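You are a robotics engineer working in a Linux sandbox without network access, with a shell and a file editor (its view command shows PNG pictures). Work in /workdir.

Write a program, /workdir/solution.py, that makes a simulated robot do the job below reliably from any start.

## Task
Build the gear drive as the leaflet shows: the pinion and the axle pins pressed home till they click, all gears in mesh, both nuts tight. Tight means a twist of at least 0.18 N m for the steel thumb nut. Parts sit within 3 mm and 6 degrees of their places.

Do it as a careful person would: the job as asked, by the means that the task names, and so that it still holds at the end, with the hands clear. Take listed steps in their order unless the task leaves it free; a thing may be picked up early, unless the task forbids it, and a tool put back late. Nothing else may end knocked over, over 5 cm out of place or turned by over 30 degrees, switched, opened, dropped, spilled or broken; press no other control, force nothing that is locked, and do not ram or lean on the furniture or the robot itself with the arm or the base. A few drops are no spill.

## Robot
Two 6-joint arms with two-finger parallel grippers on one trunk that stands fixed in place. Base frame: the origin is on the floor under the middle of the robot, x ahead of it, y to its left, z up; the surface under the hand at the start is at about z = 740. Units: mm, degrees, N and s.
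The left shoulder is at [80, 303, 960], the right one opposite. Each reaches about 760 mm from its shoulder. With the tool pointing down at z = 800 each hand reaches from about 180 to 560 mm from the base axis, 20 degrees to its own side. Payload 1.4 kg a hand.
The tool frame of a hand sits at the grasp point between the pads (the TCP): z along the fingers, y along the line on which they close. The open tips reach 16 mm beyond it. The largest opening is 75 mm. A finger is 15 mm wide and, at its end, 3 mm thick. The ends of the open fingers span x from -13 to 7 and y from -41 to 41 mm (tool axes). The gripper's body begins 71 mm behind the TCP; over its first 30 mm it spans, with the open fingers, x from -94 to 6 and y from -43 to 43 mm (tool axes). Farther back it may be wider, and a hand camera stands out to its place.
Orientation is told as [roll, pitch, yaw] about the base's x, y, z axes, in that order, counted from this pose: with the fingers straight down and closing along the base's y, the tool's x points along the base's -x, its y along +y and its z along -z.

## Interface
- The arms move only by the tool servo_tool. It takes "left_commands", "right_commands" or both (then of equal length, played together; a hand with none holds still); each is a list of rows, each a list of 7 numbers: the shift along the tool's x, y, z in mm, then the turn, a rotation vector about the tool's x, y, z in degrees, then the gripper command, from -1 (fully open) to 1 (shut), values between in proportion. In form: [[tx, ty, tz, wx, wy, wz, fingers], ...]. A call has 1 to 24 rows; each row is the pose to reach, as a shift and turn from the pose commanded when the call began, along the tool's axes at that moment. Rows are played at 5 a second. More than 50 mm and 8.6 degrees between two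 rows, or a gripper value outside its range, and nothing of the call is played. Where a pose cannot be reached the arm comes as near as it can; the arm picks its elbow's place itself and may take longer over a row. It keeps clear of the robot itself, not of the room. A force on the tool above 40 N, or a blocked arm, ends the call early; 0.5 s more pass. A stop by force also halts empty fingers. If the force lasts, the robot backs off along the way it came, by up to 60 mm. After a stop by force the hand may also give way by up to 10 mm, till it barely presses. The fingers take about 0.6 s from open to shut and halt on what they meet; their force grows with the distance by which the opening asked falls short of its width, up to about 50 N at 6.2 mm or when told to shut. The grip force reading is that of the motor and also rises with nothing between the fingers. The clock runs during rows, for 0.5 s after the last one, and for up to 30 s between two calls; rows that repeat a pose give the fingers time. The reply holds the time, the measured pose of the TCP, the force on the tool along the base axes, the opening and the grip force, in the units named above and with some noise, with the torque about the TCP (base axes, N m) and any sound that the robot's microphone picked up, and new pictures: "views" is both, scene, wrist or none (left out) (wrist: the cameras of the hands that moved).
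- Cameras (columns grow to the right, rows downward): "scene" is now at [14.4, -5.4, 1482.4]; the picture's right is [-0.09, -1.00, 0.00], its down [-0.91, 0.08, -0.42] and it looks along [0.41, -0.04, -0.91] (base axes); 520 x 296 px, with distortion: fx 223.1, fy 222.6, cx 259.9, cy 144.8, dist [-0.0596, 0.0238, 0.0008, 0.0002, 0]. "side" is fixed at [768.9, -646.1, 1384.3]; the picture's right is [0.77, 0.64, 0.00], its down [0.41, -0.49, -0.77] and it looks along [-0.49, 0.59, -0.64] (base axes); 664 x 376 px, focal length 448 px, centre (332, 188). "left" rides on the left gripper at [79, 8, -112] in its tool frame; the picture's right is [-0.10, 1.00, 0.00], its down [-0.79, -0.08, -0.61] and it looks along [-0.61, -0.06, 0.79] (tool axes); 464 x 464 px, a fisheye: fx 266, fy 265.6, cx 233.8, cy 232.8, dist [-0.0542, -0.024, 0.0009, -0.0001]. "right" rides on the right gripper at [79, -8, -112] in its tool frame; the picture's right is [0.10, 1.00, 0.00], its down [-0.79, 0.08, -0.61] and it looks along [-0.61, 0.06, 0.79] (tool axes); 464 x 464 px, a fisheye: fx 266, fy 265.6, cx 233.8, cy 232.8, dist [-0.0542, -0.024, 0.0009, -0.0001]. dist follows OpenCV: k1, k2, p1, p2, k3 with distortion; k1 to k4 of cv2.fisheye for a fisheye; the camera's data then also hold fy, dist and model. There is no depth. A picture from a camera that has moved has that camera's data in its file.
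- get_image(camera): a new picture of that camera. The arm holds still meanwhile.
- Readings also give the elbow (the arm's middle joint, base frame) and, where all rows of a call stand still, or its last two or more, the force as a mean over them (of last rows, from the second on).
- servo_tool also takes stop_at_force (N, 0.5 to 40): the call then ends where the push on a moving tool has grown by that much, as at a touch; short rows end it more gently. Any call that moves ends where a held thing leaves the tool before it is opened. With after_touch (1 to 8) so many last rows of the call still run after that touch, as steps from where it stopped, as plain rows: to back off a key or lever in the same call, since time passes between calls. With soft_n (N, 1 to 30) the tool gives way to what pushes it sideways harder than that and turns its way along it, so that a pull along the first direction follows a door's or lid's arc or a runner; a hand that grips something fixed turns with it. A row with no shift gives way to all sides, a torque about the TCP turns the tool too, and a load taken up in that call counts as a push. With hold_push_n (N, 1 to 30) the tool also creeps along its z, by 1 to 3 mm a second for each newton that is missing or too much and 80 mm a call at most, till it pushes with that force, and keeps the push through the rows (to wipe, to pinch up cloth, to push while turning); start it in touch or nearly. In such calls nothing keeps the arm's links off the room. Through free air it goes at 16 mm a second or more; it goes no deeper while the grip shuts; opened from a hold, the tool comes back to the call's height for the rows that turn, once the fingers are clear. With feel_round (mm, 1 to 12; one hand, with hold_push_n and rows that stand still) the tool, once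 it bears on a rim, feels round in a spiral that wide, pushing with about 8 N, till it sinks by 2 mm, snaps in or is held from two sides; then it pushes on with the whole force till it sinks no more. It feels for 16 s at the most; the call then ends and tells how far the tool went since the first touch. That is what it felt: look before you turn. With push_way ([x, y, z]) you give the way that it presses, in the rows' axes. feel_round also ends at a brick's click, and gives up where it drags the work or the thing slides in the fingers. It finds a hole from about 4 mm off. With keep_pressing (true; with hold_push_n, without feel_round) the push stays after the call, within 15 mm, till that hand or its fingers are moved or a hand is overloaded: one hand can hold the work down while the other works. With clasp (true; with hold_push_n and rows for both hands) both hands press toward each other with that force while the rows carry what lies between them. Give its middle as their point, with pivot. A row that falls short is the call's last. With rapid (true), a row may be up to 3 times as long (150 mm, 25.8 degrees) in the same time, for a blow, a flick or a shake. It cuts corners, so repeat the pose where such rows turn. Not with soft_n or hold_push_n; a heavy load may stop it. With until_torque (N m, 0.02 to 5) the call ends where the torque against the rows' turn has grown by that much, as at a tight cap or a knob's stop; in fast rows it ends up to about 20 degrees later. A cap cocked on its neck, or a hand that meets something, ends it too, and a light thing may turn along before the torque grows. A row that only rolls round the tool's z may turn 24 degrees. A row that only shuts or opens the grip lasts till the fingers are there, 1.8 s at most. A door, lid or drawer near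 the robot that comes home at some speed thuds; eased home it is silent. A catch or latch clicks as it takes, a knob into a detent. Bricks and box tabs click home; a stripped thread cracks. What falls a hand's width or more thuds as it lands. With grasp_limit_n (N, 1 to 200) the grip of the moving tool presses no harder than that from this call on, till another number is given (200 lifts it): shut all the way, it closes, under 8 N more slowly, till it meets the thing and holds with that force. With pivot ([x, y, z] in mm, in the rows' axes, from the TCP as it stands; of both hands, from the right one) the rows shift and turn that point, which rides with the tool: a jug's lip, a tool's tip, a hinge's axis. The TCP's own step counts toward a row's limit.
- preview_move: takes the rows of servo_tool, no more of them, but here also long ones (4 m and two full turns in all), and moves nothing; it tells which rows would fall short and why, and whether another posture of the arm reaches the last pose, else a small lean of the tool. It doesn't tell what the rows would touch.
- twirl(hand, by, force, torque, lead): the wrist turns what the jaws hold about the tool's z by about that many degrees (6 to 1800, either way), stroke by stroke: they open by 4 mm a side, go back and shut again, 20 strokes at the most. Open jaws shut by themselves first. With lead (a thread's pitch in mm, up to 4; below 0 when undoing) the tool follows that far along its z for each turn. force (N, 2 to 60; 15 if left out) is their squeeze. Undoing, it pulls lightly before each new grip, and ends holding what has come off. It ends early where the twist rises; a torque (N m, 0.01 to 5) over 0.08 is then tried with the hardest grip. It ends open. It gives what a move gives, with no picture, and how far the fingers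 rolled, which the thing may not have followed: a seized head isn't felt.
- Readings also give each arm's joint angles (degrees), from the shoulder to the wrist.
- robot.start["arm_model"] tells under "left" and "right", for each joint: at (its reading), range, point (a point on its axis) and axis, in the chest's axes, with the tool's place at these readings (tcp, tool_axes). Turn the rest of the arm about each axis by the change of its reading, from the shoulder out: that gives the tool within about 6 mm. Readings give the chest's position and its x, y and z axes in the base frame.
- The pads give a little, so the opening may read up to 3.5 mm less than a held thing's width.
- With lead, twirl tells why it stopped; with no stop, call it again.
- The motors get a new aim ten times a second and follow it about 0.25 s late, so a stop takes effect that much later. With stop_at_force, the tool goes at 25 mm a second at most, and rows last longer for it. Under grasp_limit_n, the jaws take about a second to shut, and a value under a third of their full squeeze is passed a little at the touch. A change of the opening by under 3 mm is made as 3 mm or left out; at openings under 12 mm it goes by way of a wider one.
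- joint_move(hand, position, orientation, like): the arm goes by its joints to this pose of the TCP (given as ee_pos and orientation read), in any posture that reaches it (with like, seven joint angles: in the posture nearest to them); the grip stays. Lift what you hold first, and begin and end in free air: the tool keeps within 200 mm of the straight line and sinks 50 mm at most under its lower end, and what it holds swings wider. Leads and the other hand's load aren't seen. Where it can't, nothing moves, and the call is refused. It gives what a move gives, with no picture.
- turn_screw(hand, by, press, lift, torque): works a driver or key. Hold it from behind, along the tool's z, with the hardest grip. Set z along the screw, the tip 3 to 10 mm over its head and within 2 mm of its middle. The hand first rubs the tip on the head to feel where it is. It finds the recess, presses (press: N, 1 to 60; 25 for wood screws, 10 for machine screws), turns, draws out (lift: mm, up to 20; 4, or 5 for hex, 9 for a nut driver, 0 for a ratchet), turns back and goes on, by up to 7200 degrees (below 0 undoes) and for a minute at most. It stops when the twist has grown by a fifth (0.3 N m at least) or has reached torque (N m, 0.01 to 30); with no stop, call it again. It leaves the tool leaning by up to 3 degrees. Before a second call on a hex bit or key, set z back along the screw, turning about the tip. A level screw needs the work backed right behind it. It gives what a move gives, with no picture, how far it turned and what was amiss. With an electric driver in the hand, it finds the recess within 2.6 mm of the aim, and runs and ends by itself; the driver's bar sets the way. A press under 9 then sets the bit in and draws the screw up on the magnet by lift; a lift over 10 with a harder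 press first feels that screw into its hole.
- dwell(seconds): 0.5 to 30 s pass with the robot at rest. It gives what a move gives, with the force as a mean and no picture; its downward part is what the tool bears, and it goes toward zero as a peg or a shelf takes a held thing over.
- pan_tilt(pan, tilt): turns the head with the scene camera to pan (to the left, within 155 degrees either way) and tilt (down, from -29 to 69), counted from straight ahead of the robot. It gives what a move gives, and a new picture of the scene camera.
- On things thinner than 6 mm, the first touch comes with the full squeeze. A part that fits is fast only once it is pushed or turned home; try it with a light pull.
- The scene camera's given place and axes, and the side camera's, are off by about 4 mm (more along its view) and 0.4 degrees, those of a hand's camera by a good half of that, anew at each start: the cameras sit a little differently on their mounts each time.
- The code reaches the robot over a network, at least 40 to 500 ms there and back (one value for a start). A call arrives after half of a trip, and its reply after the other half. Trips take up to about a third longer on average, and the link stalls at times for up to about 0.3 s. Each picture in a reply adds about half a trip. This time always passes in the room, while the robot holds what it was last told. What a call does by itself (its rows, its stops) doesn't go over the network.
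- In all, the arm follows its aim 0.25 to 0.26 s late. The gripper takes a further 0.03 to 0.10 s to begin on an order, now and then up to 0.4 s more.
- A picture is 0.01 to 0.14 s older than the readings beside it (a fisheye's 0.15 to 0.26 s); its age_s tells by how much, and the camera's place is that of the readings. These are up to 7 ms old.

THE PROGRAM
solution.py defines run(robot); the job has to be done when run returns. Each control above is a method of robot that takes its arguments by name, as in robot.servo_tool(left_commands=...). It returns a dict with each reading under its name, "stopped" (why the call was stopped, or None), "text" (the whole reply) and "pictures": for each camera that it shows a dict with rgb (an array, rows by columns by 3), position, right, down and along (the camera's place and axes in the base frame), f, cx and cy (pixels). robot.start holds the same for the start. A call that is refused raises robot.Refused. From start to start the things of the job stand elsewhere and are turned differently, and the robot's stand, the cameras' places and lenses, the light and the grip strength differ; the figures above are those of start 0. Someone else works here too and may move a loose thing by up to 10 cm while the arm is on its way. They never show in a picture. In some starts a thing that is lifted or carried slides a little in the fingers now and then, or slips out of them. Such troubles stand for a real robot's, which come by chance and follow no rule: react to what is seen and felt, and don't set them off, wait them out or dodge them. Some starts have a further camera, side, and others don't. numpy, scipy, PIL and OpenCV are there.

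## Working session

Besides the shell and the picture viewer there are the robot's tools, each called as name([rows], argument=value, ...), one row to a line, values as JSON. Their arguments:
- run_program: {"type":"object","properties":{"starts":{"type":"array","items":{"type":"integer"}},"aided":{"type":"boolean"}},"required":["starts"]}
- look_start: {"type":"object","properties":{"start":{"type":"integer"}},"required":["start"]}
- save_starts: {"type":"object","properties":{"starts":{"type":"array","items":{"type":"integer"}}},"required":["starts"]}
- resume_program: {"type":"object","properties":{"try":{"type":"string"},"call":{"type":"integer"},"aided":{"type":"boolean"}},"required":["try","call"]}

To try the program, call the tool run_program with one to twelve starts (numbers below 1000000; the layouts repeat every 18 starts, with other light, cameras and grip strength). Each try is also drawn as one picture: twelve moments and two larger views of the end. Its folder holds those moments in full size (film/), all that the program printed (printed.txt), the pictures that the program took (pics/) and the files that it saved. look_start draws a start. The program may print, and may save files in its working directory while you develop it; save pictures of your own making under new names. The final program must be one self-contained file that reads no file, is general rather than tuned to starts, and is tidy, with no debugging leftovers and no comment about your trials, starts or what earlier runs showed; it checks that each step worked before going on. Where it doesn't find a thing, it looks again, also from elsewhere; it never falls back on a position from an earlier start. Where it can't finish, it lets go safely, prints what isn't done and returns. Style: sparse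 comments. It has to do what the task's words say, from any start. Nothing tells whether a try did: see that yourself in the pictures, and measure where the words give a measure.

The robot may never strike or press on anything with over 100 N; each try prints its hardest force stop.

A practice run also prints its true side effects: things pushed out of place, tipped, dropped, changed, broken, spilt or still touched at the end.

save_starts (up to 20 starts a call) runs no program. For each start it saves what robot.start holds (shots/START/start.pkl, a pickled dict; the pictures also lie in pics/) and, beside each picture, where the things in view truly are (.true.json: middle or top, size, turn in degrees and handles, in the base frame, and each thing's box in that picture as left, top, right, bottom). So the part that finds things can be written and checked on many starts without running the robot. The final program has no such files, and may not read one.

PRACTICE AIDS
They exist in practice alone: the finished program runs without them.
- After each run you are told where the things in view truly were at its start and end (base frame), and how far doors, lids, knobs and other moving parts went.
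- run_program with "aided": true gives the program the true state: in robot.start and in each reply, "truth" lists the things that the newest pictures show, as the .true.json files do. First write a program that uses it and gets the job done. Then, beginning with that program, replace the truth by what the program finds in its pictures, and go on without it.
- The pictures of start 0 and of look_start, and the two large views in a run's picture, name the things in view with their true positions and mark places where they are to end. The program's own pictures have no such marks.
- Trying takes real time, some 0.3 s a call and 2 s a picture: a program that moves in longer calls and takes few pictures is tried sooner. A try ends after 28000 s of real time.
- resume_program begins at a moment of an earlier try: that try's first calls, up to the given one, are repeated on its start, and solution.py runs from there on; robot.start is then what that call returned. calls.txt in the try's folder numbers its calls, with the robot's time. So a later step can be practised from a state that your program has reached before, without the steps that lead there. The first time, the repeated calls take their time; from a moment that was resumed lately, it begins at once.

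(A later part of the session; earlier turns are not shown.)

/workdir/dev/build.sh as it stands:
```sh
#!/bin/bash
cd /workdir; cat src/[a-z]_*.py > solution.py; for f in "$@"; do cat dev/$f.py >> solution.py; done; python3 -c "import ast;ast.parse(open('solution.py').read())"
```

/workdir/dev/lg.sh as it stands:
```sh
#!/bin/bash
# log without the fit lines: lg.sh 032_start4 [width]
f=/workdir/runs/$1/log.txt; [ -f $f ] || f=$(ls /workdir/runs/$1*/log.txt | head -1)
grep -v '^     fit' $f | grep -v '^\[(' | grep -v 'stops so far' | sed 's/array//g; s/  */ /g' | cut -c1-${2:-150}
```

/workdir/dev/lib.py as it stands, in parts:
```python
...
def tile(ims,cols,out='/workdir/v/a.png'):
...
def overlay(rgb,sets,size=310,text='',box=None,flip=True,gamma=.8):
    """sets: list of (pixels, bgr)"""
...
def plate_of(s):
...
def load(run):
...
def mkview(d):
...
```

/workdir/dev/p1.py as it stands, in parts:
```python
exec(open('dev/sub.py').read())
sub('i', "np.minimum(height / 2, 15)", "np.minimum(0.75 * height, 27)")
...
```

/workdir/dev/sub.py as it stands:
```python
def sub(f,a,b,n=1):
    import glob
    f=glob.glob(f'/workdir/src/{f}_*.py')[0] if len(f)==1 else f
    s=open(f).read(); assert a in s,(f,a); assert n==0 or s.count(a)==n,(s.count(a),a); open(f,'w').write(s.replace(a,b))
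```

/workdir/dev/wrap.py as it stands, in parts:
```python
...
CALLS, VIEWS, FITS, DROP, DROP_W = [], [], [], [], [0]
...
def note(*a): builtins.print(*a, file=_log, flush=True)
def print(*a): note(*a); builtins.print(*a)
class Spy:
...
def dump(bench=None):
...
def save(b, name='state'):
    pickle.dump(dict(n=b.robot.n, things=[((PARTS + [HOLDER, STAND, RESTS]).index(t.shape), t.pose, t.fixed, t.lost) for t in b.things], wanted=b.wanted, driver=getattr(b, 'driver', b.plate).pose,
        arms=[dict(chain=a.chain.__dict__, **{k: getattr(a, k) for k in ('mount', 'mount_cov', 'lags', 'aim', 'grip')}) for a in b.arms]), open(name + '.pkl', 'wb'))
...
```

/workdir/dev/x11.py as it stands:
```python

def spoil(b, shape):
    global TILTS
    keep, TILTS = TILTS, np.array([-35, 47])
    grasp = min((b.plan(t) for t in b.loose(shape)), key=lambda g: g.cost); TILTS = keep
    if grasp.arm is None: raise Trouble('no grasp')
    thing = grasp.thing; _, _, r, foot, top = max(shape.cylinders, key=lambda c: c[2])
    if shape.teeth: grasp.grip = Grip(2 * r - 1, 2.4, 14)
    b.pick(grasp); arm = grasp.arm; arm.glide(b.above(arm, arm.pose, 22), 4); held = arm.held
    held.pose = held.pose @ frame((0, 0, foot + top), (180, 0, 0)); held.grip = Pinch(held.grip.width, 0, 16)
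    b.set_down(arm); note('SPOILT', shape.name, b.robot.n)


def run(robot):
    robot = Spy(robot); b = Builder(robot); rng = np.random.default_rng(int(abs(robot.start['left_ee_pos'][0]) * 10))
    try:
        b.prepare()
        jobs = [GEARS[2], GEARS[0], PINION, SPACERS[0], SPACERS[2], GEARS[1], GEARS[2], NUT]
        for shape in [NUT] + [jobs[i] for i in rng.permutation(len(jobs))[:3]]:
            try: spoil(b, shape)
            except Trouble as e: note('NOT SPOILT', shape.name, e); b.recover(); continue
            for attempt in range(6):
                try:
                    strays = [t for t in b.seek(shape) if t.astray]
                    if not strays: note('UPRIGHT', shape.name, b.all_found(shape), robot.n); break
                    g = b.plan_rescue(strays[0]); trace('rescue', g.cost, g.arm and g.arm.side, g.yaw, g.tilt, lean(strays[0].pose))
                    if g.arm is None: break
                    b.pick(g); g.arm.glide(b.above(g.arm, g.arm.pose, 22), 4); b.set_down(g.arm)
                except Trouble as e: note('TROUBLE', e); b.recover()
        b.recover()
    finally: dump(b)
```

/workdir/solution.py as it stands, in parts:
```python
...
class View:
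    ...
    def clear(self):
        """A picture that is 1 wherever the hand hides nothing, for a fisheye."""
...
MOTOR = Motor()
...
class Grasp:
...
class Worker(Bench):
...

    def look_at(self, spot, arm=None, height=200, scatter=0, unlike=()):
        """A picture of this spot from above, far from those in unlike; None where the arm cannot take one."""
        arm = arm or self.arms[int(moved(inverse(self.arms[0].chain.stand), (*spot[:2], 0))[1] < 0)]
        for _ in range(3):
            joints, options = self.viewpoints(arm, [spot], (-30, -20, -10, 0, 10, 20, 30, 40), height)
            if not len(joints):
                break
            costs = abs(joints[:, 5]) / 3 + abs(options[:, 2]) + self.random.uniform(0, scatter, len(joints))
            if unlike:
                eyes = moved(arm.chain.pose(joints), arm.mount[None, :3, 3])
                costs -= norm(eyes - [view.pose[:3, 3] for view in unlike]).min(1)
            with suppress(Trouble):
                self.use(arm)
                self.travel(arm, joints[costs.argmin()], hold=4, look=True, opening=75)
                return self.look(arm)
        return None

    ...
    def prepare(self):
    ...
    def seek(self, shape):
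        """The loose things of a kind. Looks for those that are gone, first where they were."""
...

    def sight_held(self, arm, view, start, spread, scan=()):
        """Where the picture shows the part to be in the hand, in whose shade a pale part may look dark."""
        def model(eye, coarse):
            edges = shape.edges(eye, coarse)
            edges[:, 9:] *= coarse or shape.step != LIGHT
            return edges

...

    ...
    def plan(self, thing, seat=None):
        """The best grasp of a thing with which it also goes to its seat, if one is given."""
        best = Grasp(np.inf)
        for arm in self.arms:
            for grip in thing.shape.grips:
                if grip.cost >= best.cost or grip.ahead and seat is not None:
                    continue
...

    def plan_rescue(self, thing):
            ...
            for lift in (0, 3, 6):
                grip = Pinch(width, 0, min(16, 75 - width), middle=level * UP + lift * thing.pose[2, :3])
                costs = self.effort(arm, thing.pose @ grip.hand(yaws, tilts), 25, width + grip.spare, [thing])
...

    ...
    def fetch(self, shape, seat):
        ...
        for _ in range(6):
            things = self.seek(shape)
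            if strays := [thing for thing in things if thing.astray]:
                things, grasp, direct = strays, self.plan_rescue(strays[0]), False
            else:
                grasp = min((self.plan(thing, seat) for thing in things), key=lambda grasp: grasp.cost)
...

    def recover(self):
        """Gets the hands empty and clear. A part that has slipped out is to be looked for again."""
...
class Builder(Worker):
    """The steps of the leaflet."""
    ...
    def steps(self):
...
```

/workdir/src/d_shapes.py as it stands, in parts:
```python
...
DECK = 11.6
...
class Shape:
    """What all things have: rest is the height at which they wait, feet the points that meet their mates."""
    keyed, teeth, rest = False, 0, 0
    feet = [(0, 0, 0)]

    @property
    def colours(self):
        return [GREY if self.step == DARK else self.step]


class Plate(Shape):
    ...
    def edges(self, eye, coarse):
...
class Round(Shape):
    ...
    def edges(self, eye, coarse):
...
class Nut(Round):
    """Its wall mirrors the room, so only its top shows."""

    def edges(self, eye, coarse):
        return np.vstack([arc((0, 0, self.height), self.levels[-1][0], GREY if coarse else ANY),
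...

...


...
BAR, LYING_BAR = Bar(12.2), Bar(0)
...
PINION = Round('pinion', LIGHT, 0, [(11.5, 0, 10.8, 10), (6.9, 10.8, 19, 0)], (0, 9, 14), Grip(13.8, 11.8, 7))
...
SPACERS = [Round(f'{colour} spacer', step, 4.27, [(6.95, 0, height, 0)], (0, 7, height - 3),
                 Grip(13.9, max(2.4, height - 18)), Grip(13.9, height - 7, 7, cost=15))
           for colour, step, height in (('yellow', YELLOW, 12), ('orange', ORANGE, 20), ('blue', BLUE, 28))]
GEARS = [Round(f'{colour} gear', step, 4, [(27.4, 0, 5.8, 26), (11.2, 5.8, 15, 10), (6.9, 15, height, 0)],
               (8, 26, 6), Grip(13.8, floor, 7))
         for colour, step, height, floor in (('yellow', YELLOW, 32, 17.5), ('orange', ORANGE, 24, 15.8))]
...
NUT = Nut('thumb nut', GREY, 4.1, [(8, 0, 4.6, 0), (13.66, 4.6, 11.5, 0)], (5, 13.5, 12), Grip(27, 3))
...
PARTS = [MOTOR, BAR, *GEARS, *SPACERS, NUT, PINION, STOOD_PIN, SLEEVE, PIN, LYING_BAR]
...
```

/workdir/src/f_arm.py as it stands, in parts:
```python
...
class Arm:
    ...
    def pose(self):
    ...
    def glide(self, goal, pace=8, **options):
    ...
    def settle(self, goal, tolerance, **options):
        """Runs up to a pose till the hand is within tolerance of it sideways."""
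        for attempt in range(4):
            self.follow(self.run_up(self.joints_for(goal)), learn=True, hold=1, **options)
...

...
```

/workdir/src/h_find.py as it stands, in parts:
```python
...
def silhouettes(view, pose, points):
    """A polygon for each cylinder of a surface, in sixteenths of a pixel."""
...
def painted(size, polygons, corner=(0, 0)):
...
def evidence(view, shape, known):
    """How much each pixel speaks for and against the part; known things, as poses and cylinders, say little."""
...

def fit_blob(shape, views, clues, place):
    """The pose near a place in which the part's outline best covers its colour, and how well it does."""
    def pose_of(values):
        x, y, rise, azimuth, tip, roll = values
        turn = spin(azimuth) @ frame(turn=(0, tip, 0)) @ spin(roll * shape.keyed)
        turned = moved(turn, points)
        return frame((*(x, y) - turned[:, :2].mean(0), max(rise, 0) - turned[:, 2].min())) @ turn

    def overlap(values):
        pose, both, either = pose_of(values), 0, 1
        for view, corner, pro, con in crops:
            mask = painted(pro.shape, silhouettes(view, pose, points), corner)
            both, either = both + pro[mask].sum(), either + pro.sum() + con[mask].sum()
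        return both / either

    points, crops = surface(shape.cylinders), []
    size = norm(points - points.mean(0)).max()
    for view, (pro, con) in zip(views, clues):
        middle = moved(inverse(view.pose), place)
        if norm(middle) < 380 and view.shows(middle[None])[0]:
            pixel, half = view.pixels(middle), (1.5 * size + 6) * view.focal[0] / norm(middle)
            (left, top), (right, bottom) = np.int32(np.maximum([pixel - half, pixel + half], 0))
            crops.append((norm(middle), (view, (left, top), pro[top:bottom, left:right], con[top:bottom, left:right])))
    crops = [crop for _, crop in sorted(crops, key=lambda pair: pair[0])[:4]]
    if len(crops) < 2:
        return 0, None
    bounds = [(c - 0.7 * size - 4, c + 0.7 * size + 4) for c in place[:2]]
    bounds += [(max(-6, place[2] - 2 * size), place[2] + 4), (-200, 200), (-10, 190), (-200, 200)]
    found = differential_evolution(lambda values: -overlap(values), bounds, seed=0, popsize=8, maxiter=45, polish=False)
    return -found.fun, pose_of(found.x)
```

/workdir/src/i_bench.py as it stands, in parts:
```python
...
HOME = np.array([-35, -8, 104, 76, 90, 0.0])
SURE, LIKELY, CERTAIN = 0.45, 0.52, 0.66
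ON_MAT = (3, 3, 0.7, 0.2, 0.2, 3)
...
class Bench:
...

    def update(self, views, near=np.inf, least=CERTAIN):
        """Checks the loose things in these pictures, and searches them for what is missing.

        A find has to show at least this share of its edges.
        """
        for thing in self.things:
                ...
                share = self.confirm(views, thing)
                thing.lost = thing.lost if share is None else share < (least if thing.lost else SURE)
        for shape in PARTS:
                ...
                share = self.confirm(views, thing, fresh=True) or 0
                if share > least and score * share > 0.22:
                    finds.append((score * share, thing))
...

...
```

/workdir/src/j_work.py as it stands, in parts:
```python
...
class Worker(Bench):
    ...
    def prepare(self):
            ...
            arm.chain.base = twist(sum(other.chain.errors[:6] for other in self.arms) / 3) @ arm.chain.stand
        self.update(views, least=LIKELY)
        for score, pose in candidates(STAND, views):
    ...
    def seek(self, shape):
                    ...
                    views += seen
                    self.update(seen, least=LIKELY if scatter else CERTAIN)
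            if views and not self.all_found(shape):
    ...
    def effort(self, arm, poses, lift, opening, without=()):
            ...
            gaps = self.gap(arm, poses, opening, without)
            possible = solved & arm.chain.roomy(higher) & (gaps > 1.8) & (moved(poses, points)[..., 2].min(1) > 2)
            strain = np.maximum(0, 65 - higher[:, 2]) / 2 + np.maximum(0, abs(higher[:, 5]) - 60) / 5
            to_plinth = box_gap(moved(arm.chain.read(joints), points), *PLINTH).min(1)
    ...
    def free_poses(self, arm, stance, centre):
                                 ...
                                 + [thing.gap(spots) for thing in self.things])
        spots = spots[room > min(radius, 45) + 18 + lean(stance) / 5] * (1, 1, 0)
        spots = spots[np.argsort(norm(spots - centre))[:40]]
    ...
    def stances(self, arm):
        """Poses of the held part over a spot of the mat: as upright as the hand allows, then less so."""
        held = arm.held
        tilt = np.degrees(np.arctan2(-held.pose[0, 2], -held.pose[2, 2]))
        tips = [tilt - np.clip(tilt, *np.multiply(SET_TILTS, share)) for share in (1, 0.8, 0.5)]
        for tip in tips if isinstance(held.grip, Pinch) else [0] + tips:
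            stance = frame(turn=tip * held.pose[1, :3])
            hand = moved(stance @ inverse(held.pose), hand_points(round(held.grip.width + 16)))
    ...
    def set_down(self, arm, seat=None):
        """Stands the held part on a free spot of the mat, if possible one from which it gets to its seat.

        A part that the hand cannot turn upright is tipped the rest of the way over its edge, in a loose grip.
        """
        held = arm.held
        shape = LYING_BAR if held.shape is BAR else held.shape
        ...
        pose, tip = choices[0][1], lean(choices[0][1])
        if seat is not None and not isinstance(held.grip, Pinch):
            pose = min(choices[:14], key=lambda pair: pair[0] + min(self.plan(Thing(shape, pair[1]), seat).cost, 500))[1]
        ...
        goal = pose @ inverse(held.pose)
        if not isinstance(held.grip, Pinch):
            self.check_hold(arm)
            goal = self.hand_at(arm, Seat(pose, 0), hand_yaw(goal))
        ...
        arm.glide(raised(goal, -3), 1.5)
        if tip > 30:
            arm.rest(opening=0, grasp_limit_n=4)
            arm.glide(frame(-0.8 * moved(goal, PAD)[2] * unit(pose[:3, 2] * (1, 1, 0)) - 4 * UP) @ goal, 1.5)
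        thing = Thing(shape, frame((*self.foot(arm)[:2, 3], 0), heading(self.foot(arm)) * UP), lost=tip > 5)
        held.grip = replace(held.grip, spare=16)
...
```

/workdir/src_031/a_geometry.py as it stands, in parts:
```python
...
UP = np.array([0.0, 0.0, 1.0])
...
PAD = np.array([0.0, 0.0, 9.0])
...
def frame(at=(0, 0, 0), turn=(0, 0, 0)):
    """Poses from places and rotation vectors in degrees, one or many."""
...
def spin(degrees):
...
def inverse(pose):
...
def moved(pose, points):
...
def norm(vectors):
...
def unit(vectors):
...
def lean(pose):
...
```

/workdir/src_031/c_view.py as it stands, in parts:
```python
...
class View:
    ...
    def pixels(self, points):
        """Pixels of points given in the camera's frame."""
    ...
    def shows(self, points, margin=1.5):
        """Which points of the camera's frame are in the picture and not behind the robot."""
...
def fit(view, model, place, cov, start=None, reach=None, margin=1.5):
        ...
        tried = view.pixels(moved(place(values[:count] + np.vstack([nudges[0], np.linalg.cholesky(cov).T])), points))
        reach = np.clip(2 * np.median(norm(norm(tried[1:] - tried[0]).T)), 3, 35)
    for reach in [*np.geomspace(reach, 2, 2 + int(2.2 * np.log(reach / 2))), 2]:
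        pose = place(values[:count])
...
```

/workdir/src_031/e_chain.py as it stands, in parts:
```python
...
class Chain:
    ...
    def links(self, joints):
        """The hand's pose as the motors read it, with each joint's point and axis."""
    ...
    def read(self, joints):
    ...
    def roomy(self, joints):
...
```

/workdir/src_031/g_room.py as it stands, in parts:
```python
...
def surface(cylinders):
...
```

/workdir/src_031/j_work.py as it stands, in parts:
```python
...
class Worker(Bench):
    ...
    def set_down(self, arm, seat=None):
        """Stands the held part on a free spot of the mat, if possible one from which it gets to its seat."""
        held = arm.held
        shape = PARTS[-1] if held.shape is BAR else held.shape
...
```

View /workdir/v/a.png

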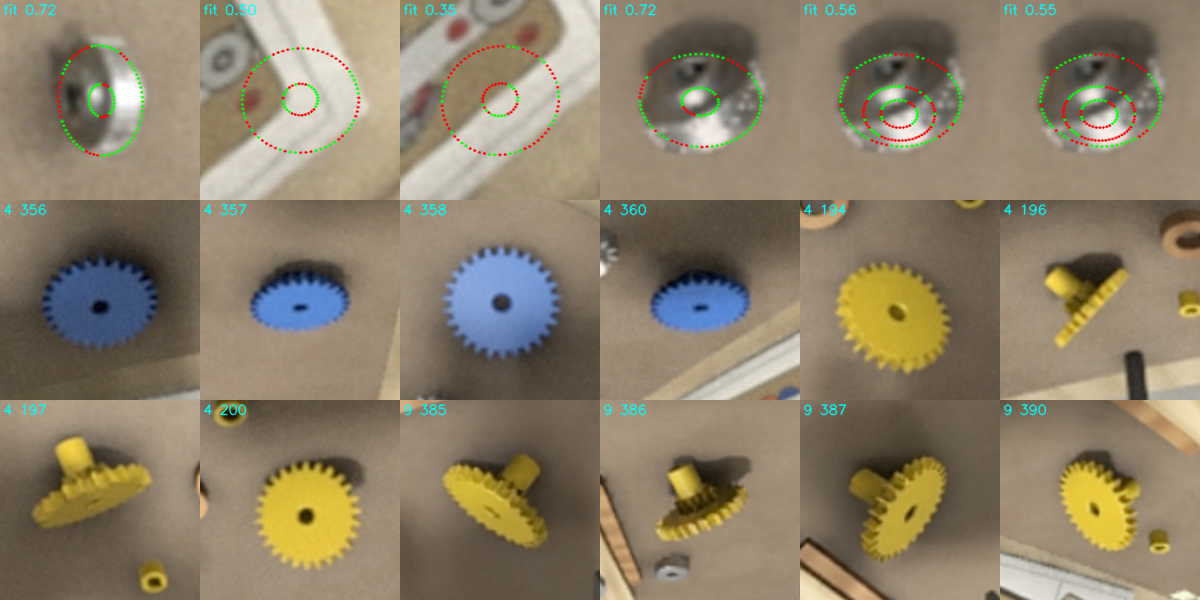

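```bash
cd /workdir; cat > /tmp/e.py <<'EOF'
exec(open('dev/sub.py').read())
s=open('src/h_find.py').read()
a=s.index('def fit_blob(')
s=s[:a]+'''def fit_blob(shape, views, clues, place):
    """The pose near a place in which the part's outline best covers its colour, and how well it does.

    A pose in which the part would tip further, or would float, counts for less.
    """
    def pose_of(values):
        x, y, rise, azimuth, tip, roll = values
        turns = spin(azimuth) @ frame(turn=np.outer(tip + np.array([0, -10, 10]), (0, 1, 0))) @ spin(roll * shape.keyed)
        heights = -moved(turns, points - centre)[..., 2].min(1)
        rise = max(rise, 0)
        floating = min(rise, abs(rise - DECK), 3) if abs(x) < 135 and abs(y) < 50 else min(rise, 8)
        doubt = 0.8 * (heights[0] - heights.min()) / size + 0.008 * floating
        return frame((x, y, rise + heights[0])) @ turns[0] @ frame(-centre), doubt

    def misfit(values):
        (pose, doubt), both, either = pose_of(values), 0, 1
        for view, corner, pro, con in crops:
            mask = painted(pro.shape, silhouettes(view, pose, points), corner)
            both, either = both + pro[mask].sum(), either + pro.sum() + con[mask].sum()
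        return doubt - both / either

    x, y, radius, foot, top = np.transpose(shape.cylinders)
    centre = np.average(np.c_[x, y, (foot + top) / 2], 0, radius ** 2 * (top - foot))
    points, crops = surface(shape.cylinders), []
    size = norm(points - centre).max()
    for view, (pro, con) in sorted(zip(views, clues), key=lambda pair: norm(pair[0].pose[:3, 3] - place)):
        middle = moved(inverse(view.pose), place)
        if len(crops) < 4 and norm(middle) < 380 and view.shows(middle[None])[0]:
            pixel, half = view.pixels(middle), (1.5 * size + 6) * view.focal[0] / norm(middle)
            (left, top), (right, bottom) = np.int32(np.maximum([pixel - half, pixel + half], 0))
            crops.append((view, (left, top), pro[top:bottom, left:right], con[top:bottom, left:right]))
    if len(crops) < 2:
        return 0, None
    bounds = [(c - 0.7 * size - 4, c + 0.7 * size + 4) for c in place[:2]]
    bounds += [(max(-6, place[2] - 2 * size), place[2] + 4), (-200, 200)]
    found = min((differential_evolution(misfit, bounds + [tips, (-200, 200)], seed=0, popsize=8, maxiter=50, polish=False)
                 for tips in [(-10, 100), (80, 190)][:len(shape.cylinders)]), key=lambda found: found.fun)
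    return -found.fun, pose_of(found.x)[0]
'''
open('src/h_find.py','w').write(s)
sub('c', '''        reach = np.clip(2 * np.median(norm(norm(tried[1:] - tried[0]).T)), 3, 35)
''', '''        reach = np.clip(2 * np.median(norm(norm(tried[1:] - tried[0]).T)), 3, 35) if len(points) else 3
''')
sub('i', "SURE, LIKELY, CERTAIN = 0.45, 0.52, 0.66", "SURE, LIKELY = 0.45, 0.52")
sub('i', '''    def update(self, views, near=np.inf, least=CERTAIN):
        """Checks the loose things in these pictures, and searches them for what is missing.

        A find has to show at least this share of its edges.
        """''', '''    def update(self, views, near=np.inf, strict=True):
        """Checks the loose things in these pictures, and searches them for what is missing."""
        def least(shape):
            return shape.certain if strict else LIKELY
''')
sub('i', "(least if thing.lost else SURE)", "(least(thing.shape) if thing.lost else SURE)")
sub('i', "share > least and", "share > least(shape) and")
sub('j', "least=LIKELY)", "strict=False)")
sub('j', "least=LIKELY if scatter else CERTAIN)", "strict=not scatter)")
sub('d', '''    """What all things have: rest is the height at which they wait, feet the points that meet their mates."""
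    keyed, teeth, rest = False, 0, 0
''', '''    """What all things have: rest is the height at which they wait, feet the points that meet their mates.

    certain is the share of its edges that a thing shows only if it stands upright.
    """
    keyed, teeth, rest, certain = False, 0, 0, 0.66
''')
sub('d', '''    """Its wall mirrors the room, so only its top shows."""
''', '''    """Its wall mirrors the room, so only its top shows."""
    certain = 0.8
''')
sub('j', '''        if tip > 30:
            arm.rest(opening=0, grasp_limit_n=4)
            arm.glide(frame(-0.8 * moved(goal, PAD)[2] * unit(pose[:3, 2] * (1, 1, 0)) - 4 * UP) @ goal, 1.5)
''', '')
sub('j', '''        """Stands the held part on a free spot of the mat, if possible one from which it gets to its seat.

        A part that the hand cannot turn upright is tipped the rest of the way over its edge, in a loose grip.
        """
''', '''        """Stands the held part on a free spot of the mat, if possible one from which it gets to its seat."""
''')
sub('j', '''        """Poses of the held part over a spot of the mat: as upright as the hand allows, then less so."""
''', '''        """Poses of the held part over a spot of the mat: as upright as the hand allows, then less so.

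        An upturned part is turned till it will settle on its foot, for which the hand has to stay higher.
        """
''')
sub('j', '''        for tip in tips if isinstance(held.grip, Pinch) else [0] + tips:
''', '''        tips = [np.clip(tips[0], -most, most) for most in (62, 68)] + tips
        for tip in dict.fromkeys(tips if isinstance(held.grip, Pinch) else [0] + tips):
''')
sub('j', '''            possible = solved & arm.chain.roomy(higher) & (gaps > 1.8) & (moved(poses, points)[..., 2].min(1) > 2)
''', '''            wrist = moved(arm.chain.stand, arm.chain.links(joints)[1][:, 3:])[..., 2].min(1)
            possible = (solved & arm.chain.roomy(higher) & (gaps > 1.8) & (wrist > 85)
                        & (moved(poses, points)[..., 2].min(1) > 2))
''')
sub('j', "spots[room > min(radius, 45) + 18 + lean(stance) / 5]", "spots[room > min(radius, 45) + 18 + lean(stance) / 6]")
EOF
python3 /tmp/e.py; cat > dev/t29.py <<'EOF'
exec(open('/workdir/dev/lib.py').read())
from multiprocessing import Pool
import re
SH={s.name:s for s in PARTS[:-2]}
def cases():
    for run in ('033_start4/','033_start2/','033_start9/','033_start15/','033_start13/','032_start2/','032_start13/'):
        prev=None; n=0
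        for l in open(f'/workdir/runs/{run}log.txt'):
            if l.startswith('SPOILT'): name=[k for k in SH if k in l][0]; n=0
            m=re.match(r'\s+\[(\d+)\] (blob|stray) ([\d.]+) (.*)',l)
            if m and m[2]=='stray' and m[4]!=prev and 'array' in m[4]:
                prev=m[4]; x=np.array(re.findall(r'-?\d+\.\d*',m[4]),float); n+=1
                if n<4: yield run,int(m[1]),name,x[:3]+x[3:]*SH[name].height/2,float(m[3]),np.degrees(np.arccos(x[5]))
def job(c):
    run,call,name,place,sc,ln=c; L=load(run); s=int(run.split('start')[1][:-1]); sh=SH[name]
    V=[mkview(d) for d in L['views'] if d['call']<=call][-4:]
    for v in V: v.on_robot=plate_of(s)@v.pose
    t0=time.time(); score,P=fit_blob(sh,V,[evidence(v,sh,[]) for v in V],place)
    return f'{run[6:]} {call} {name}: was {sc} {ln:.0f}  now {score:.2f} lean {lean(P):.0f} axis {P[:2,2]} low {moved(P,surface(sh.cylinders))[:,2].min():.1f} {time.time()-t0:.0f}s'
if __name__=='__main__':
    with Pool(2) as p: print('\n'.join(p.map(job,list(cases()))))
EOF
OMP_NUM_THREADS=1 python3 dev/t29.py
```

```text
art4/ 79 thumb nut: was 0.43 88  now 0.44 lean 92 axis [ 1.   -0.04] low 0.0 2s
art4/ 123 thumb nut: was 0.47 99  now 0.46 lean 93 axis [ 0.96 -0.27] low 0.0 1s
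art4/ 200 yellow gear: was 0.7 46  now 0.77 lean 129 axis [0.57 0.52] low 0.0 1s
art4/ 259 yellow spacer: was 0.72 8  now 0.63 lean 85 axis [ 0.96 -0.25] low 0.0 1s
art4/ 297 yellow spacer: was 0.59 107  now 0.56 lean 93 axis [-0.98 -0.16] low 0.8 1s
art4/ 360 blue gear: was 0.83 180  now 0.85 lean 179 axis [-0.02 -0.  ] low 0.0 1s
art4/ 401 blue gear: was 0.84 180  now 0.82 lean 179 axis [0.01 0.  ] low 0.0 1s
art4/ 442 blue gear: was 0.73 0  now 0.74 lean 179 axis [0.01 0.01] low 0.0 1s
art2/ 79 thumb nut: was 0.39 116  now 0.37 lean 93 axis [ 0.78 -0.63] low 0.0 1s
art2/ 127 blue gear: was 0.74 0  now 0.76 lean 180 axis [-0.01 -0.  ] low 0.0 1s
art2/ 166 blue gear: was 0.85 180  now 0.82 lean 177 axis [ 0.03 -0.04] low 0.0 1s
art2/ 208 blue gear: was 0.84 180  now 0.83 lean 178 axis [-0.01 -0.04] low 0.0 1s
art9/ 81 thumb nut: was 0.39 112  now 0.38 lean 93 axis [ 0.9  -0.43] low 0.0 2s
art9/ 156 blue gear: was 0.84 180  now 0.79 lean 179 axis [ 0.   -0.02] low 0.0 1s
art9/ 190 blue gear: was 0.82 0  now 0.78 lean 179 axis [-0.   -0.02] low 0.0 1s
art9/ 228 blue gear: was 0.83 0  now 0.80 lean 178 axis [ 0.02 -0.03] low 0.0 1s
art9/ 390 yellow gear: was 0.6 35  now 0.76 lean 130 axis [-0.68 -0.35] low 0.0 2s
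art9/ 425 yellow gear: was 0.76 49  now 0.80 lean 130 axis [-0.75  0.18] low -0.0 2s
art9/ 468 yellow gear: was 0.84 180  now 0.85 lean 180 axis [-0. -0.] low -0.0 2s
art15/ 126 blue gear: was 0.79 0  now 0.80 lean 180 axis [-0. -0.] low 0.0 1s
art15/ 164 blue gear: was 0.79 0  now 0.79 lean 178 axis [-0.03  0.  ] low 0.0 1s
art15/ 201 blue gear: was 0.84 0  now 0.85 lean 179 axis [0.   0.02] low 0.0 1s
art15/ 290 blue spacer: was 0.76 91  now 0.73 lean 92 axis [0.49 0.87] low 0.0 1s
art15/ 344 yellow gear: was 0.71 130  now 0.71 lean 130 axis [ 0.14 -0.76] low 0.0 2s
art13/ 97 blue gear: was 0.81 180  now 0.84 lean 180 axis [-0. -0.] low 0.0 1s
art13/ 137 blue gear: was 0.83 0  now 0.85 lean 180 axis [ 0. -0.] low 0.0 1s
art13/ 170 blue gear: was 0.85 180  now 0.82 lean 179 axis [-0.02 -0.01] low 0.0 1s
art2/ 119 sleeve: was 0.58 89  now 0.58 lean 92 axis [-1.   -0.03] low 0.0 1s
art13/ 92 sleeve: was 0.55 86  now 0.55 lean 87 axis [-1.   -0.01] low 0.0 1s
```

```bash
cd /workdir; cat > dev/t30.py <<'EOF'
exec(open('/workdir/dev/lib.py').read())
ims=[]
for run,c0,c1 in (('033_start4/',210,218),('033_start4/',151,158),('033_start9/',110,115),('033_start9/',525,532),('033_start15/',246,253),('033_start13/',179,186)):
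    L=load(run); F=[f for f in L['fits'] if f['who']=='refine' and f['n']>=0 and c0<L['views'][f['n']]['call']<=c1]
    n=max(f['n'] for f in F); F=[f for f in F if f['n']==n]; G=[f for f in F[-4:]]
    for f in sorted(G,key=lambda f:-f['hits'].mean())[:2]:
        d=L['views'][f['n']]; v=mkview(d); print(run,d['call'],(d['pose']@f['M'])[:3,3],f['hits'].sum(),len(f['hits'])); ims.append(overlay(v.rgb,[(f['px'][f['hits']],(0,255,0)),(f['px'][~f['hits']],(0,0,255))],size=200,text=f'{run[9:-1]} {d["call"]} {f["hits"].mean():.2f}',flip=False))
tile(ims,6)
EOF
python3 dev/t30.py; sed -i 's/def spoil(b, shape):/def spoil(b, shape):\n    if not b.loose(shape): raise Trouble("none")/' dev/x11.py
```

```text
Traceback (most recent call last):
  File "/workdir/dev/t30.py", line 5, in <module>
    n=max(f['n'] for f in F); F=[f for f in F if f['n']==n]; G=[f for f in F[-4:]]
ValueError: max() iterable argument is empty
```

View /workdir/v/a.png

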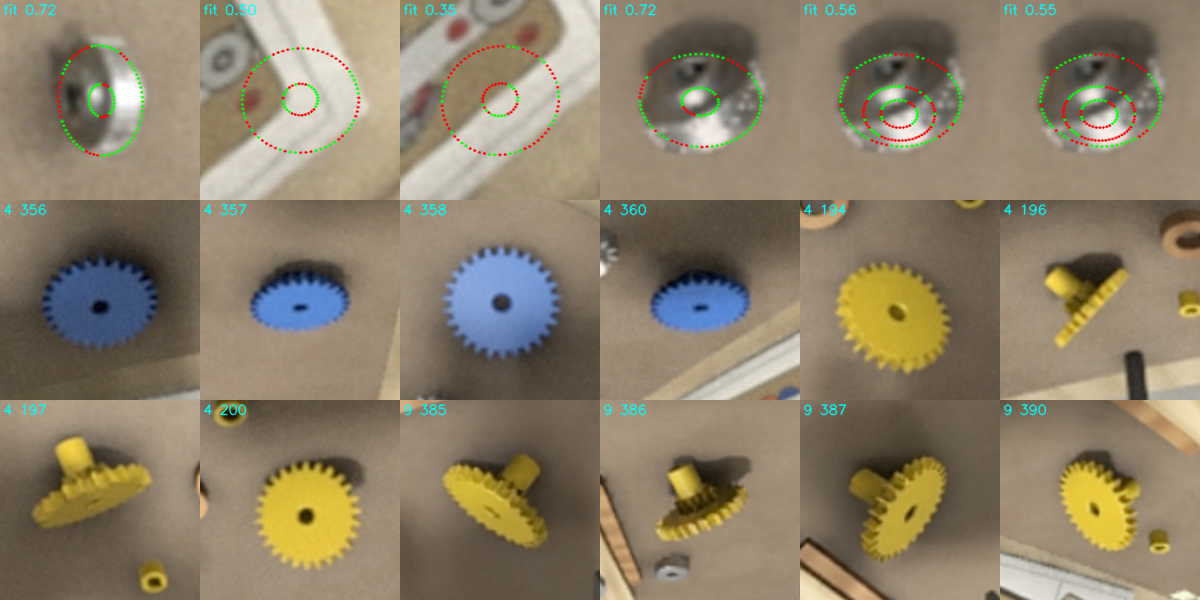

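```bash
cd /workdir; cat > /tmp/e.py <<'EOF'
exec(open('dev/sub.py').read())
sub('j', "lost=tip > 5)", "lost=pinched or tip > 5)")
sub('j', '''        held = arm.held
        shape = LYING_BAR''', '''        held, pinched = arm.held, isinstance(arm.held.grip, Pinch)
        shape = LYING_BAR''')
sub('j', "if seat is not None and not isinstance(held.grip, Pinch):", "if seat is not None and not pinched:")
sub('j', "        if not isinstance(held.grip, Pinch):\n            self.check_hold", "        if not pinched:\n            self.check_hold")
sub('dev/x11.py', '''jobs = [GEARS[2], GEARS[0], PINION, SPACERS[0], SPACERS[2], GEARS[1], GEARS[2], NUT]
        for shape in [NUT] + [jobs[i] for i in rng.permutation(len(jobs))[:3]]:''', '''jobs = [GEARS[0], PINION, PINION, SPACERS[0], GEARS[1]]
        for shape in [NUT, GEARS[2]] + [jobs[i] for i in rng.permutation(len(jobs))[:1]]:''')
sub('dev/x11.py', "range(6)", "range(4)")
EOF
python3 /tmp/e.py; dev/build.sh wrap x11
```

```text
(no output)
```

run_program(starts=[4,2,9,7])

```text
start 4: the program ran to its end; ended at 411 s after 118 calls; force stops 0; side effects: none; picture: runs/034_start4/film.png
truly, at the start (base frame, mm): red gear motor middle [386.0, -363.0, 767.0], turned 148.0 degrees; yellow spacer middle [241.0, 368.0, 755.0], turned 148.0 degrees; yellow gear middle [404.0, 396.0, 765.0], turned -153.0 degrees; orange spacer middle [271.0, -3.0, 759.0], turned 116.0 degrees; orange gear middle [425.0, 224.0, 761.0], turned 141.0 degrees; blue spacer middle [470.0, 314.0, 763.0], turned -160.0 degrees; blue gear middle [514.0, 109.0, 757.0], turned -142.0 degrees; black sleeve middle [301.0, 437.0, 779.0], turned -46.0 degrees; black sleeve middle [412.0, 139.0, 779.0], turned -140.0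 degrees; bridge bar middle [220.0, 40.0, 764.0], turned -90.0 degrees; white pinion middle [418.0, 34.0, 758.0], turned -58.0 degrees; axle pin middle [340.0, -160.0, 783.0], turned -90.0 degrees; axle pin middle [340.0, -210.0, 783.0], turned -90.0 degrees; axle pin middle [340.0, -260.0, 783.0], turned -90.0 degrees; steel thumb nut middle [185.0, -144.0, 755.0], turned -29.0 degrees; steel thumb nut middle [539.0, -192.0, 755.0], turned -101.0 degrees
truly, at the end (base frame, mm): red gear motor middle [386.0, -363.0, 767.0], turned 148.0 degrees; yellow spacer middle [241.0, 368.0, 755.0], turned 148.0 degrees; yellow gear middle [404.0, 396.0, 765.0], turned -153.0 degrees; orange spacer middle [271.0, -3.0, 759.0], turned 116.0 degrees; orange gear middle [425.0, 224.0, 761.0], turned 141.0 degrees; blue spacer middle [470.0, 314.0, 763.0], turned -160.0 degrees; blue gear middle [477.0, -44.0, 757.0], turned -91.0 degrees; black sleeve middle [301.0, 437.0, 779.0], turned -46.0 degrees; black sleeve middle [412.0, 139.0, 779.0], turned -140.0 degrees; bridge bar middle [220.0, 40.0, 764.0], turned -90.0 degrees; white pinion middle [418.0, 34.0, 758.0], turned -58.0 degrees; axle pin middle [340.0, -160.0, 783.0], turned -90.0 degrees; axle pin middle [340.0, -210.0, 783.0], turned -90.0 degrees; axle pin middle [340.0, -260.0, 783.0], turned -90.0 degrees; steel thumb nut middle [185.0, -144.0, 755.0], turned -29.0 degrees; steel thumb nut middle [468.0, -182.0, 755.0], turned -94.0 degrees

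start 2: the program ran to its end; ended at 680 s after 180 calls; force stops 0; side effects: none; picture: runs/034_start2/film.png
truly, at the start (base frame, mm): red gear motor middle [340.0, -252.0, 767.0], turned -57.0 degrees; yellow spacer middle [379.0, 417.0, 755.0], turned 106.0 degrees; yellow gear middle [529.0, 362.0, 765.0], turned 76.0 degrees; orange spacer middle [476.0, 273.0, 759.0], turned 70.0 degrees; orange gear middle [586.0, 133.0, 761.0], turned 142.0 degrees; blue spacer middle [353.0, 19.0, 763.0], turned -65.0 degrees; blue gear middle [562.0, -37.0, 757.0], turned -49.0 degrees; black sleeve middle [357.0, 190.0, 779.0], turned -127.0 degrees; black sleeve middle [414.0, 405.0, 779.0], turned -92.0 degrees; bridge bar middle [320.0, 40.0, 764.0], turned -90.0 degrees; white pinion middle [437.0, -342.0, 758.0], turned -105.0 degrees; axle pin middle [440.0, -160.0, 783.0], turned -90.0 degrees; axle pin middle [440.0, -210.0, 783.0], turned -90.0 degrees; axle pin middle [440.0, -260.0, 783.0], turned -90.0 degrees; steel thumb nut middle [499.0, -374.0, 755.0], turned -29.0 degrees; steel thumb nut middle [339.0, -121.0, 755.0], turned -62.0 degrees
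truly, at the end (base frame, mm):

start 9: the program ran to its end; ended at 844 s after 238 calls; force stops 0; side effects: none; picture: runs/034_start9/film.png
truly, at the start (base frame, mm): red gear motor middle [271.0, -174.0, 767.0], turned -21.0 degrees; yellow spacer middle [523.0, 192.0, 755.0], turned 40.0 degrees; yellow gear middle [522.0, 107.0, 765.0], turned 69.0 degrees; orange spacer middle [312.0, 51.0, 759.0], turned -32.0 degrees; orange gear middle [361.0, 253.0, 761.0], turned -101.0 degrees; blue spacer middle [352.0, 391.0, 763.0], turned -141.0 degrees; blue gear middle [420.0, 392.0, 757.0], turned -125.0 degrees; black sleeve middle [506.0, 302.0, 779.0], turned 95.0 degrees; black sleeve middle [418.0, 291.0, 779.0], turned -66.0 degrees; bridge bar middle [270.0, 40.0, 764.0], turned -90.0 degrees; white pinion middle [528.0, -284.0, 758.0], turned -111.0 degrees; axle pin middle [390.0, -160.0, 783.0], turned -90.0 degrees; axle pin middle [390.0, -210.0, 783.0], turned -90.0 degrees; axle pin middle [390.0, -260.0, 783.0], turned -90.0 degrees; steel thumb nut middle [334.0, -258.0, 755.0], turned -60.0 degrees; steel thumb nut middle [475.0, -13.0, 755.0], turned -151.0 degrees
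truly, at the end (base frame, mm): red gear motor middle [271.0, -174.0, 767.0], turned -21.0 degrees; yellow spacer middle [523.0, 192.0, 755.0], turned 40.0 degrees; yellow gear middle [522.0, 107.0, 765.0], turned 69.0 degrees; orange spacer middle [312.0, 51.0, 759.0], turned -32.0 degrees; orange gear middle [361.0, 253.0, 761.0], turned -101.0 degrees; blue spacer middle [352.0, 391.0, 763.0], turned -141.0 degrees; blue gear middle [408.0, 399.0, 757.0], turned -94.0 degrees; black sleeve middle [506.0, 302.0, 779.0], turned 95.0 degrees; black sleeve middle [418.0, 291.0, 779.0], turned -66.0 degrees; bridge bar middle [270.0, 40.0, 764.0], turned -90.0 degrees; white pinion middle [325.0, -308.0, 758.0], turned -104.0 degrees; axle pin middle [390.0, -160.0, 783.0], turned -90.0 degrees; axle pin middle [390.0, -210.0, 783.0], turned -90.0 degrees; axle pin middle [390.0, -260.0, 783.0], turned -90.0 degrees; steel thumb nut middle [448.0, -283.0, 755.0], turned -157.0 degrees; steel thumb nut middle [475.0, -13.0, 755.0], turned -151.0 degrees

start 7: the program ran to its end; ended at 588 s after 168 calls; force stops 0; side effects: none; picture: runs/034_start7/film.png
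truly, at the start (base frame, mm): red gear motor middle [549.0, -70.0, 767.0], turned -139.0 degrees; yellow gear middle [550.0, 354.0, 765.0], turned 133.0 degrees; orange spacer middle [554.0, 82.0, 759.0], turned 122.0 degrees; orange gear middle [613.0, 151.0, 761.0], turned -164.0 degrees; blue spacer middle [519.0, 109.0, 763.0], turned -66.0 degrees; blue gear middle [517.0, 187.0, 757.0], turned -57.0 degrees; black sleeve middle [550.0, 1.0, 779.0], turned 72.0 degrees; black sleeve middle [328.0, 333.0, 779.0], turned -148.0 degrees; bridge bar middle [320.0, -10.0, 764.0], turned -90.0 degrees; white pinion middle [387.0, -383.0, 758.0], turned 172.0 degrees; axle pin middle [440.0, -210.0, 783.0], turned -90.0 degrees; axle pin middle [440.0, -260.0, 783.0], turned -90.0 degrees; axle pin middle [440.0, -310.0, 783.0], turned -90.0 degrees; steel thumb nut middle [575.0, -309.0, 755.0], turned -173.0 degrees; steel thumb nut middle [504.0, -217.0, 755.0], turned -127.0 degrees; long plywood base middle [440.0, -10.0, 796.0], turned -90.0 degrees
truly, at the end (base frame, mm): red gear motor middle [549.0, -70.0, 767.0], turned -139.0 degrees; yellow spacer middle [601.0, 275.0, 755.0], turned -121.0 degrees; yellow gear middle [474.0, 338.0, 765.0], turned 36.0 degrees; orange spacer middle [554.0, 82.0, 759.0], turned 122.0 degrees; orange gear middle [613.0, 151.0, 761.0], turned -164.0 degrees; blue spacer middle [519.0, 109.0, 763.0], turned -66.0 degrees; blue gear middle [395.0, 285.0, 757.0], turned -175.0 degrees; black sleeve middle [550.0, 1.0, 779.0], turned 72.0 degrees; black sleeve middle [328.0, 333.0, 779.0], turned -148.0 degrees; bridge bar middle [320.0, -10.0, 764.0], turned -90.0 degrees; white pinion middle [387.0, -383.0, 758.0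], turned 172.0 degrees; axle pin middle [440.0, -210.0, 783.0], turned -90.0 degrees; axle pin middle [440.0, -260.0, 783.0], turned -90.0 degrees; axle pin middle [440.0, -310.0, 783.0], turned -90.0 degrees; steel thumb nut middle [575.0, -309.0, 755.0], turned -173.0 degrees; steel thumb nut middle [367.0, -258.0, 755.0], turned -98.0 degrees
```

```bash
cd /workdir; for s in 4 2 9 7; do echo "== $s"; dev/lg.sh 034_start$s 110 | grep -v ' grip \| blob '; done
```

```text
== 4
 [48] set down 62.0 [210. 132. 85.62] 83.06
SPOILT thumb nut 53
UPRIGHT thumb nut True 55
 [69] set down 62.0 [ 0. 165. 91.62] 83.0
SPOILT blue gear 74
 [96] stray 0.8 (([-55.17, 186.99, 16.03]), ([-0., 0., -1.]))
 [96] rescue 412.92 right 165.0 -128.0 179.88
 [108] set down 62.0 [ 70. 132. 59.67] 66.19
UPRIGHT blue gear True 113
NOT SPOILT pinion something is in the way of the pinion
== 2
 [52] set down 62.0 [350. 66. 86.3] 83.41
SPOILT thumb nut 57
UPRIGHT thumb nut True 61
 [72] set down 62.0 [ 70. 132. 90.37] 83.06
SPOILT blue gear 77
 [100] stray 0.85 (([ 84.98, 126.85, 16.17]), ([-0.01, -0.01, -1. ]))
 [100] rescue 412.77 right 240.0 -128.0 179.37
 [114] set down 62.0 [105. 132. 60.27] 66.29
UPRIGHT blue gear True 121
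 [134] set down 62.0 [-315. 0. 86.21] 83.07
SPOILT yellow spacer 139
 [162] stray 0.75 (([-332.38, 21.08, 6.93]), ([0.54, 0.84, 0.08]))
 [162] rescue 135.29 left 0.0 76.0 85.49
 [173] set down 27.3 [-315. -66. 3.19] 49.0
UPRIGHT yellow spacer True 178
== 9
 [51] set down 62.0 [315. 66. 86.57] 83.12
SPOILT thumb nut 57
 [57] rescue inf None 0 0 180.0
 [70] set down 62.0 [-350. 33. 91.05] 82.78
SPOILT blue gear 75
 [97] stray 0.85 (([-359.92, 21.89, 16.34]), ([-0.01, -0.02, -1. ]))
 [97] rescue 408.81 left 60.0 140.0 178.73
 [107] set down 62.0 [-350. 33. 76.02] 78.21
UPRIGHT blue gear True 114
 [127] set down 62.0 [315. 132. 88.11] 83.06
SPOILT pinion 132
 [154] stray 0.52 (([314.7 , 127.32, 15.01]), ([-0.12, 0.9 , -0.43]))
 [161] stray 0.52 (([314.7 , 127.32, 15.01]), ([-0.12, 0.9 , -0.43]))
 [168] stray 0.52 (([314.7 , 127.32, 15.01]), ([-0.12, 0.9 , -0.43]))
 [168] rescue 265.28 right 0.0 112.0 115.28
 [180] set down 62.0 [350. -33. 10.15] 50.03
 [209] stray 0.61 (([331.61, -36.91, 15.71]), ([ 0.63, 0.58, -0.52]))
 [216] stray 0.61 (([331.61, -36.91, 15.71]), ([ 0.63, 0.58, -0.52]))
 [216] rescue 171.52 right 0.0 84.0 121.05
 [230] set down 35.46 [350. -66. 6.67] 49.0
UPRIGHT pinion True 235
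== 7
 [50] set down 62.0 [245. -66. 86.01] 83.16
SPOILT thumb nut 55
UPRIGHT thumb nut True 57
 [69] set down 62.0 [-280. -33. 90.] 82.84
SPOILT blue gear 74
 [94] stray 0.85 (([-333.32, -29.89, 16.41]), ([ 0.02, -0.02, -1. ]))
 [94] rescue 406.79 left 300.0 140.0 178.49
 [104] set down 62.0 [-280. -33. 75.83] 78.02
UPRIGHT blue gear True 111
 [122] set down 62.0 [-350. 33. 89.73] 82.72
SPOILT yellow gear 127
 [149] stray 0.81 (([-366.46, 20.13, 25.56]), ([-0.57, -0.53, -0.63]))
 [149] rescue 188.16 left 0.0 88.0 129.17
 [161] set down 38.93 [-350. 33. 17.22] 49.0
UPRIGHT yellow gear True 166
```

```bash
cd /workdir; sed -i "s/^for run,c0,c1 in .*/for run,c0,c1 in (('034_start4\/',52,55),('034_start2\/',56,61),('034_start7\/',54,57),('034_start9\/',56,57),('034_start4\/',110,113),('034_start9\/',232,235)):/" dev/t30.py; python3 dev/t30.py
```

```text
034_start4/ 55 [223.19 128.29  -0.09] 98 103
034_start4/ 55 [-48.74 232.81  -0.  ] 42 103
034_start2/ 61 [300.23  -0.31   0.05] 99 121
034_start2/ 61 [353.49  60.35  -0.09] 84 103
034_start7/ 57 [248.25 -74.09  -0.1 ] 94 103
034_start7/ 57 [372.48 -53.52   0.09] 72 101
034_start9/ 57 [318.45  61.46  -0.17] 93 116
034_start9/ 57 [314.49  64.66   0.11] 39 103
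034_start4/ 113 [ 84.27 137.44  -0.12] 150 181
034_start9/ 235 [349.77 -65.3    0.13] 69 99
```

View /workdir/v/a.png

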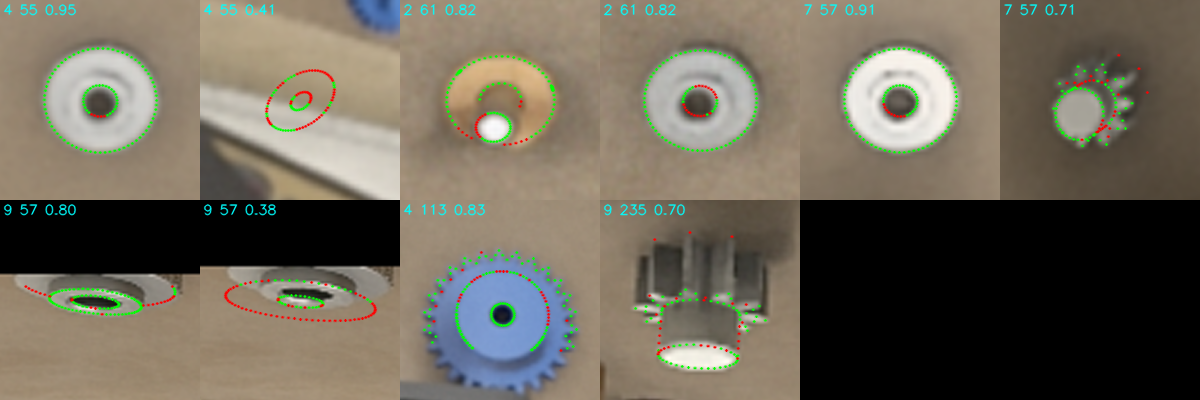

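```bash
cd /workdir; cat > /tmp/e.py <<'EOF'
exec(open('dev/sub.py').read())
sub('j', "def look_at(self, spot, arm=None, height=200, scatter=0, unlike=()):", "def look_at(self, spot, arm=None, height=200, scatter=0, unlike=(), tilt=0):")
sub('j', "abs(options[:, 2]) + self.random", "abs(options[:, 2] - tilt) + self.random")
sub('j', '''        best = Grasp(np.inf)
        for arm in self.arms:
            for lift in (0, 3, 6):
''', '''        best, low = Grasp(np.inf), max(0, 9.3 - moved(thing.pose, level * UP)[2])
        for arm in self.arms:
            for lift in (0, 3, 6):
''')
sub('j', "middle=level * UP + lift * thing.pose[2, :3])", "middle=level * UP + (low + lift) * thing.pose[2, :3])")
sub('j', '''            things = self.seek(shape)
            if strays''', '''            things = self.seek(shape)
            if shape is NUT and not self.check_nuts(things):
                continue
            if strays''')
sub('j', '''    def sight_held(''', '''    def check_nuts(self, nuts):
        """From straight above a nut looks the same either way up, so each is looked at aslant."""
        for nut in nuts:
            if not nut.astray and (view := self.look_at(nut.pose[:2, 3], None, 80, tilt=30)):
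                self.update([view], 260)
        return not any(nut.lost or nut not in self.things for nut in nuts)

    def sight_held(''')
sub('dev/x11.py', '''                    strays = [t for t in b.seek(shape) if t.astray]
''', '''                    things = b.seek(shape)
                    if shape is NUT and not b.check_nuts(things): continue
                    strays = [t for t in things if t.astray]
''')
EOF
python3 /tmp/e.py; cat > dev/x12.py <<'EOF'


exec(open('/dev/null').read())
def run(robot):
    robot = Spy(robot); b = Builder(robot); name = 'prepare'; rng = np.random.default_rng(int(abs(robot.start['left_ee_pos'][0]) * 10))
    bring = b.bring; todo = set()
    def dropping(arm, seat):
        if arm.held.shape.name in todo:
            todo.discard(arm.held.shape.name); DROP.append(rng.uniform(0.25, 0.8)); DROP_W[0] = arm.held.grip.width
        try: return bring(arm, seat)
        finally: DROP.clear()
    b.bring = dropping
    try:
        b.prepare(); note([(t.shape.name, t.pose[:2, 3].round().tolist()) for t in b.things])
        todo.update(rng.choice([s.name for s in [MOTOR, PINION, *SPACERS, *GEARS]], 2, replace=False))
        for k, (name, step) in enumerate(b.steps()):
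            note('STEP', name, robot.t, robot.n); save(b, f'state{k}')
            if name == 'thumb nut 1': spoil(b, NUT)
            if name == 'thumb nut 2': todo.add(NUT.name)
            step()
        b.recover()
    except Trouble as e: print(name, e); note(traceback.format_exc())
    finally: dump(b)
EOF
sed -i "/dev.null/d" dev/x12.py; sed -i 's/return s.__dict__/&/; s/t.pose, t.fixed, t.lost) for/t.pose, t.fixed, t.lost, t.astray) for/' dev/wrap.py; dev/build.sh wrap x11 x12; grep -n "practice drop" -B4 solution.py | cut -c1-200
```

```text
2210-            key = [k for k in kw if k.endswith('_commands')]
2211-            if DROP and name == 'servo_tool' and len(kw[key[0]]) > 8 and kw[key[0]][0][6] == 1:
2212-                rows = np.array(kw[key[0]]); k = int(DROP.pop() * len(rows)); rows = rows[:k + 2]; rows[k:, 6] = 0 if DROP_W[0] < 30 else -1
2213-                s.robot.servo_tool(**{key[0]: rows.tolist()}); s.n += 1; CALLS.append(CALLS[-1])
2214:                r = dict(s.robot.servo_tool(**{key[0]: [[0] * 6 + [1]] * 4}), stopped='practice drop')
```

```bash
cd /workdir; python3 - <<'EOF'
exec(open('dev/sub.py').read())
sub('dev/x12.py', '''            if name == 'thumb nut 1': spoil(b, NUT)
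''', '''            if name == 'thumb nut 1':
                try: spoil(b, NUT)
                except Trouble as e: note('NOT SPOILT', e); b.recover()
''')
EOF
dev/build.sh wrap x11 x12
```

```text
(no output)
```

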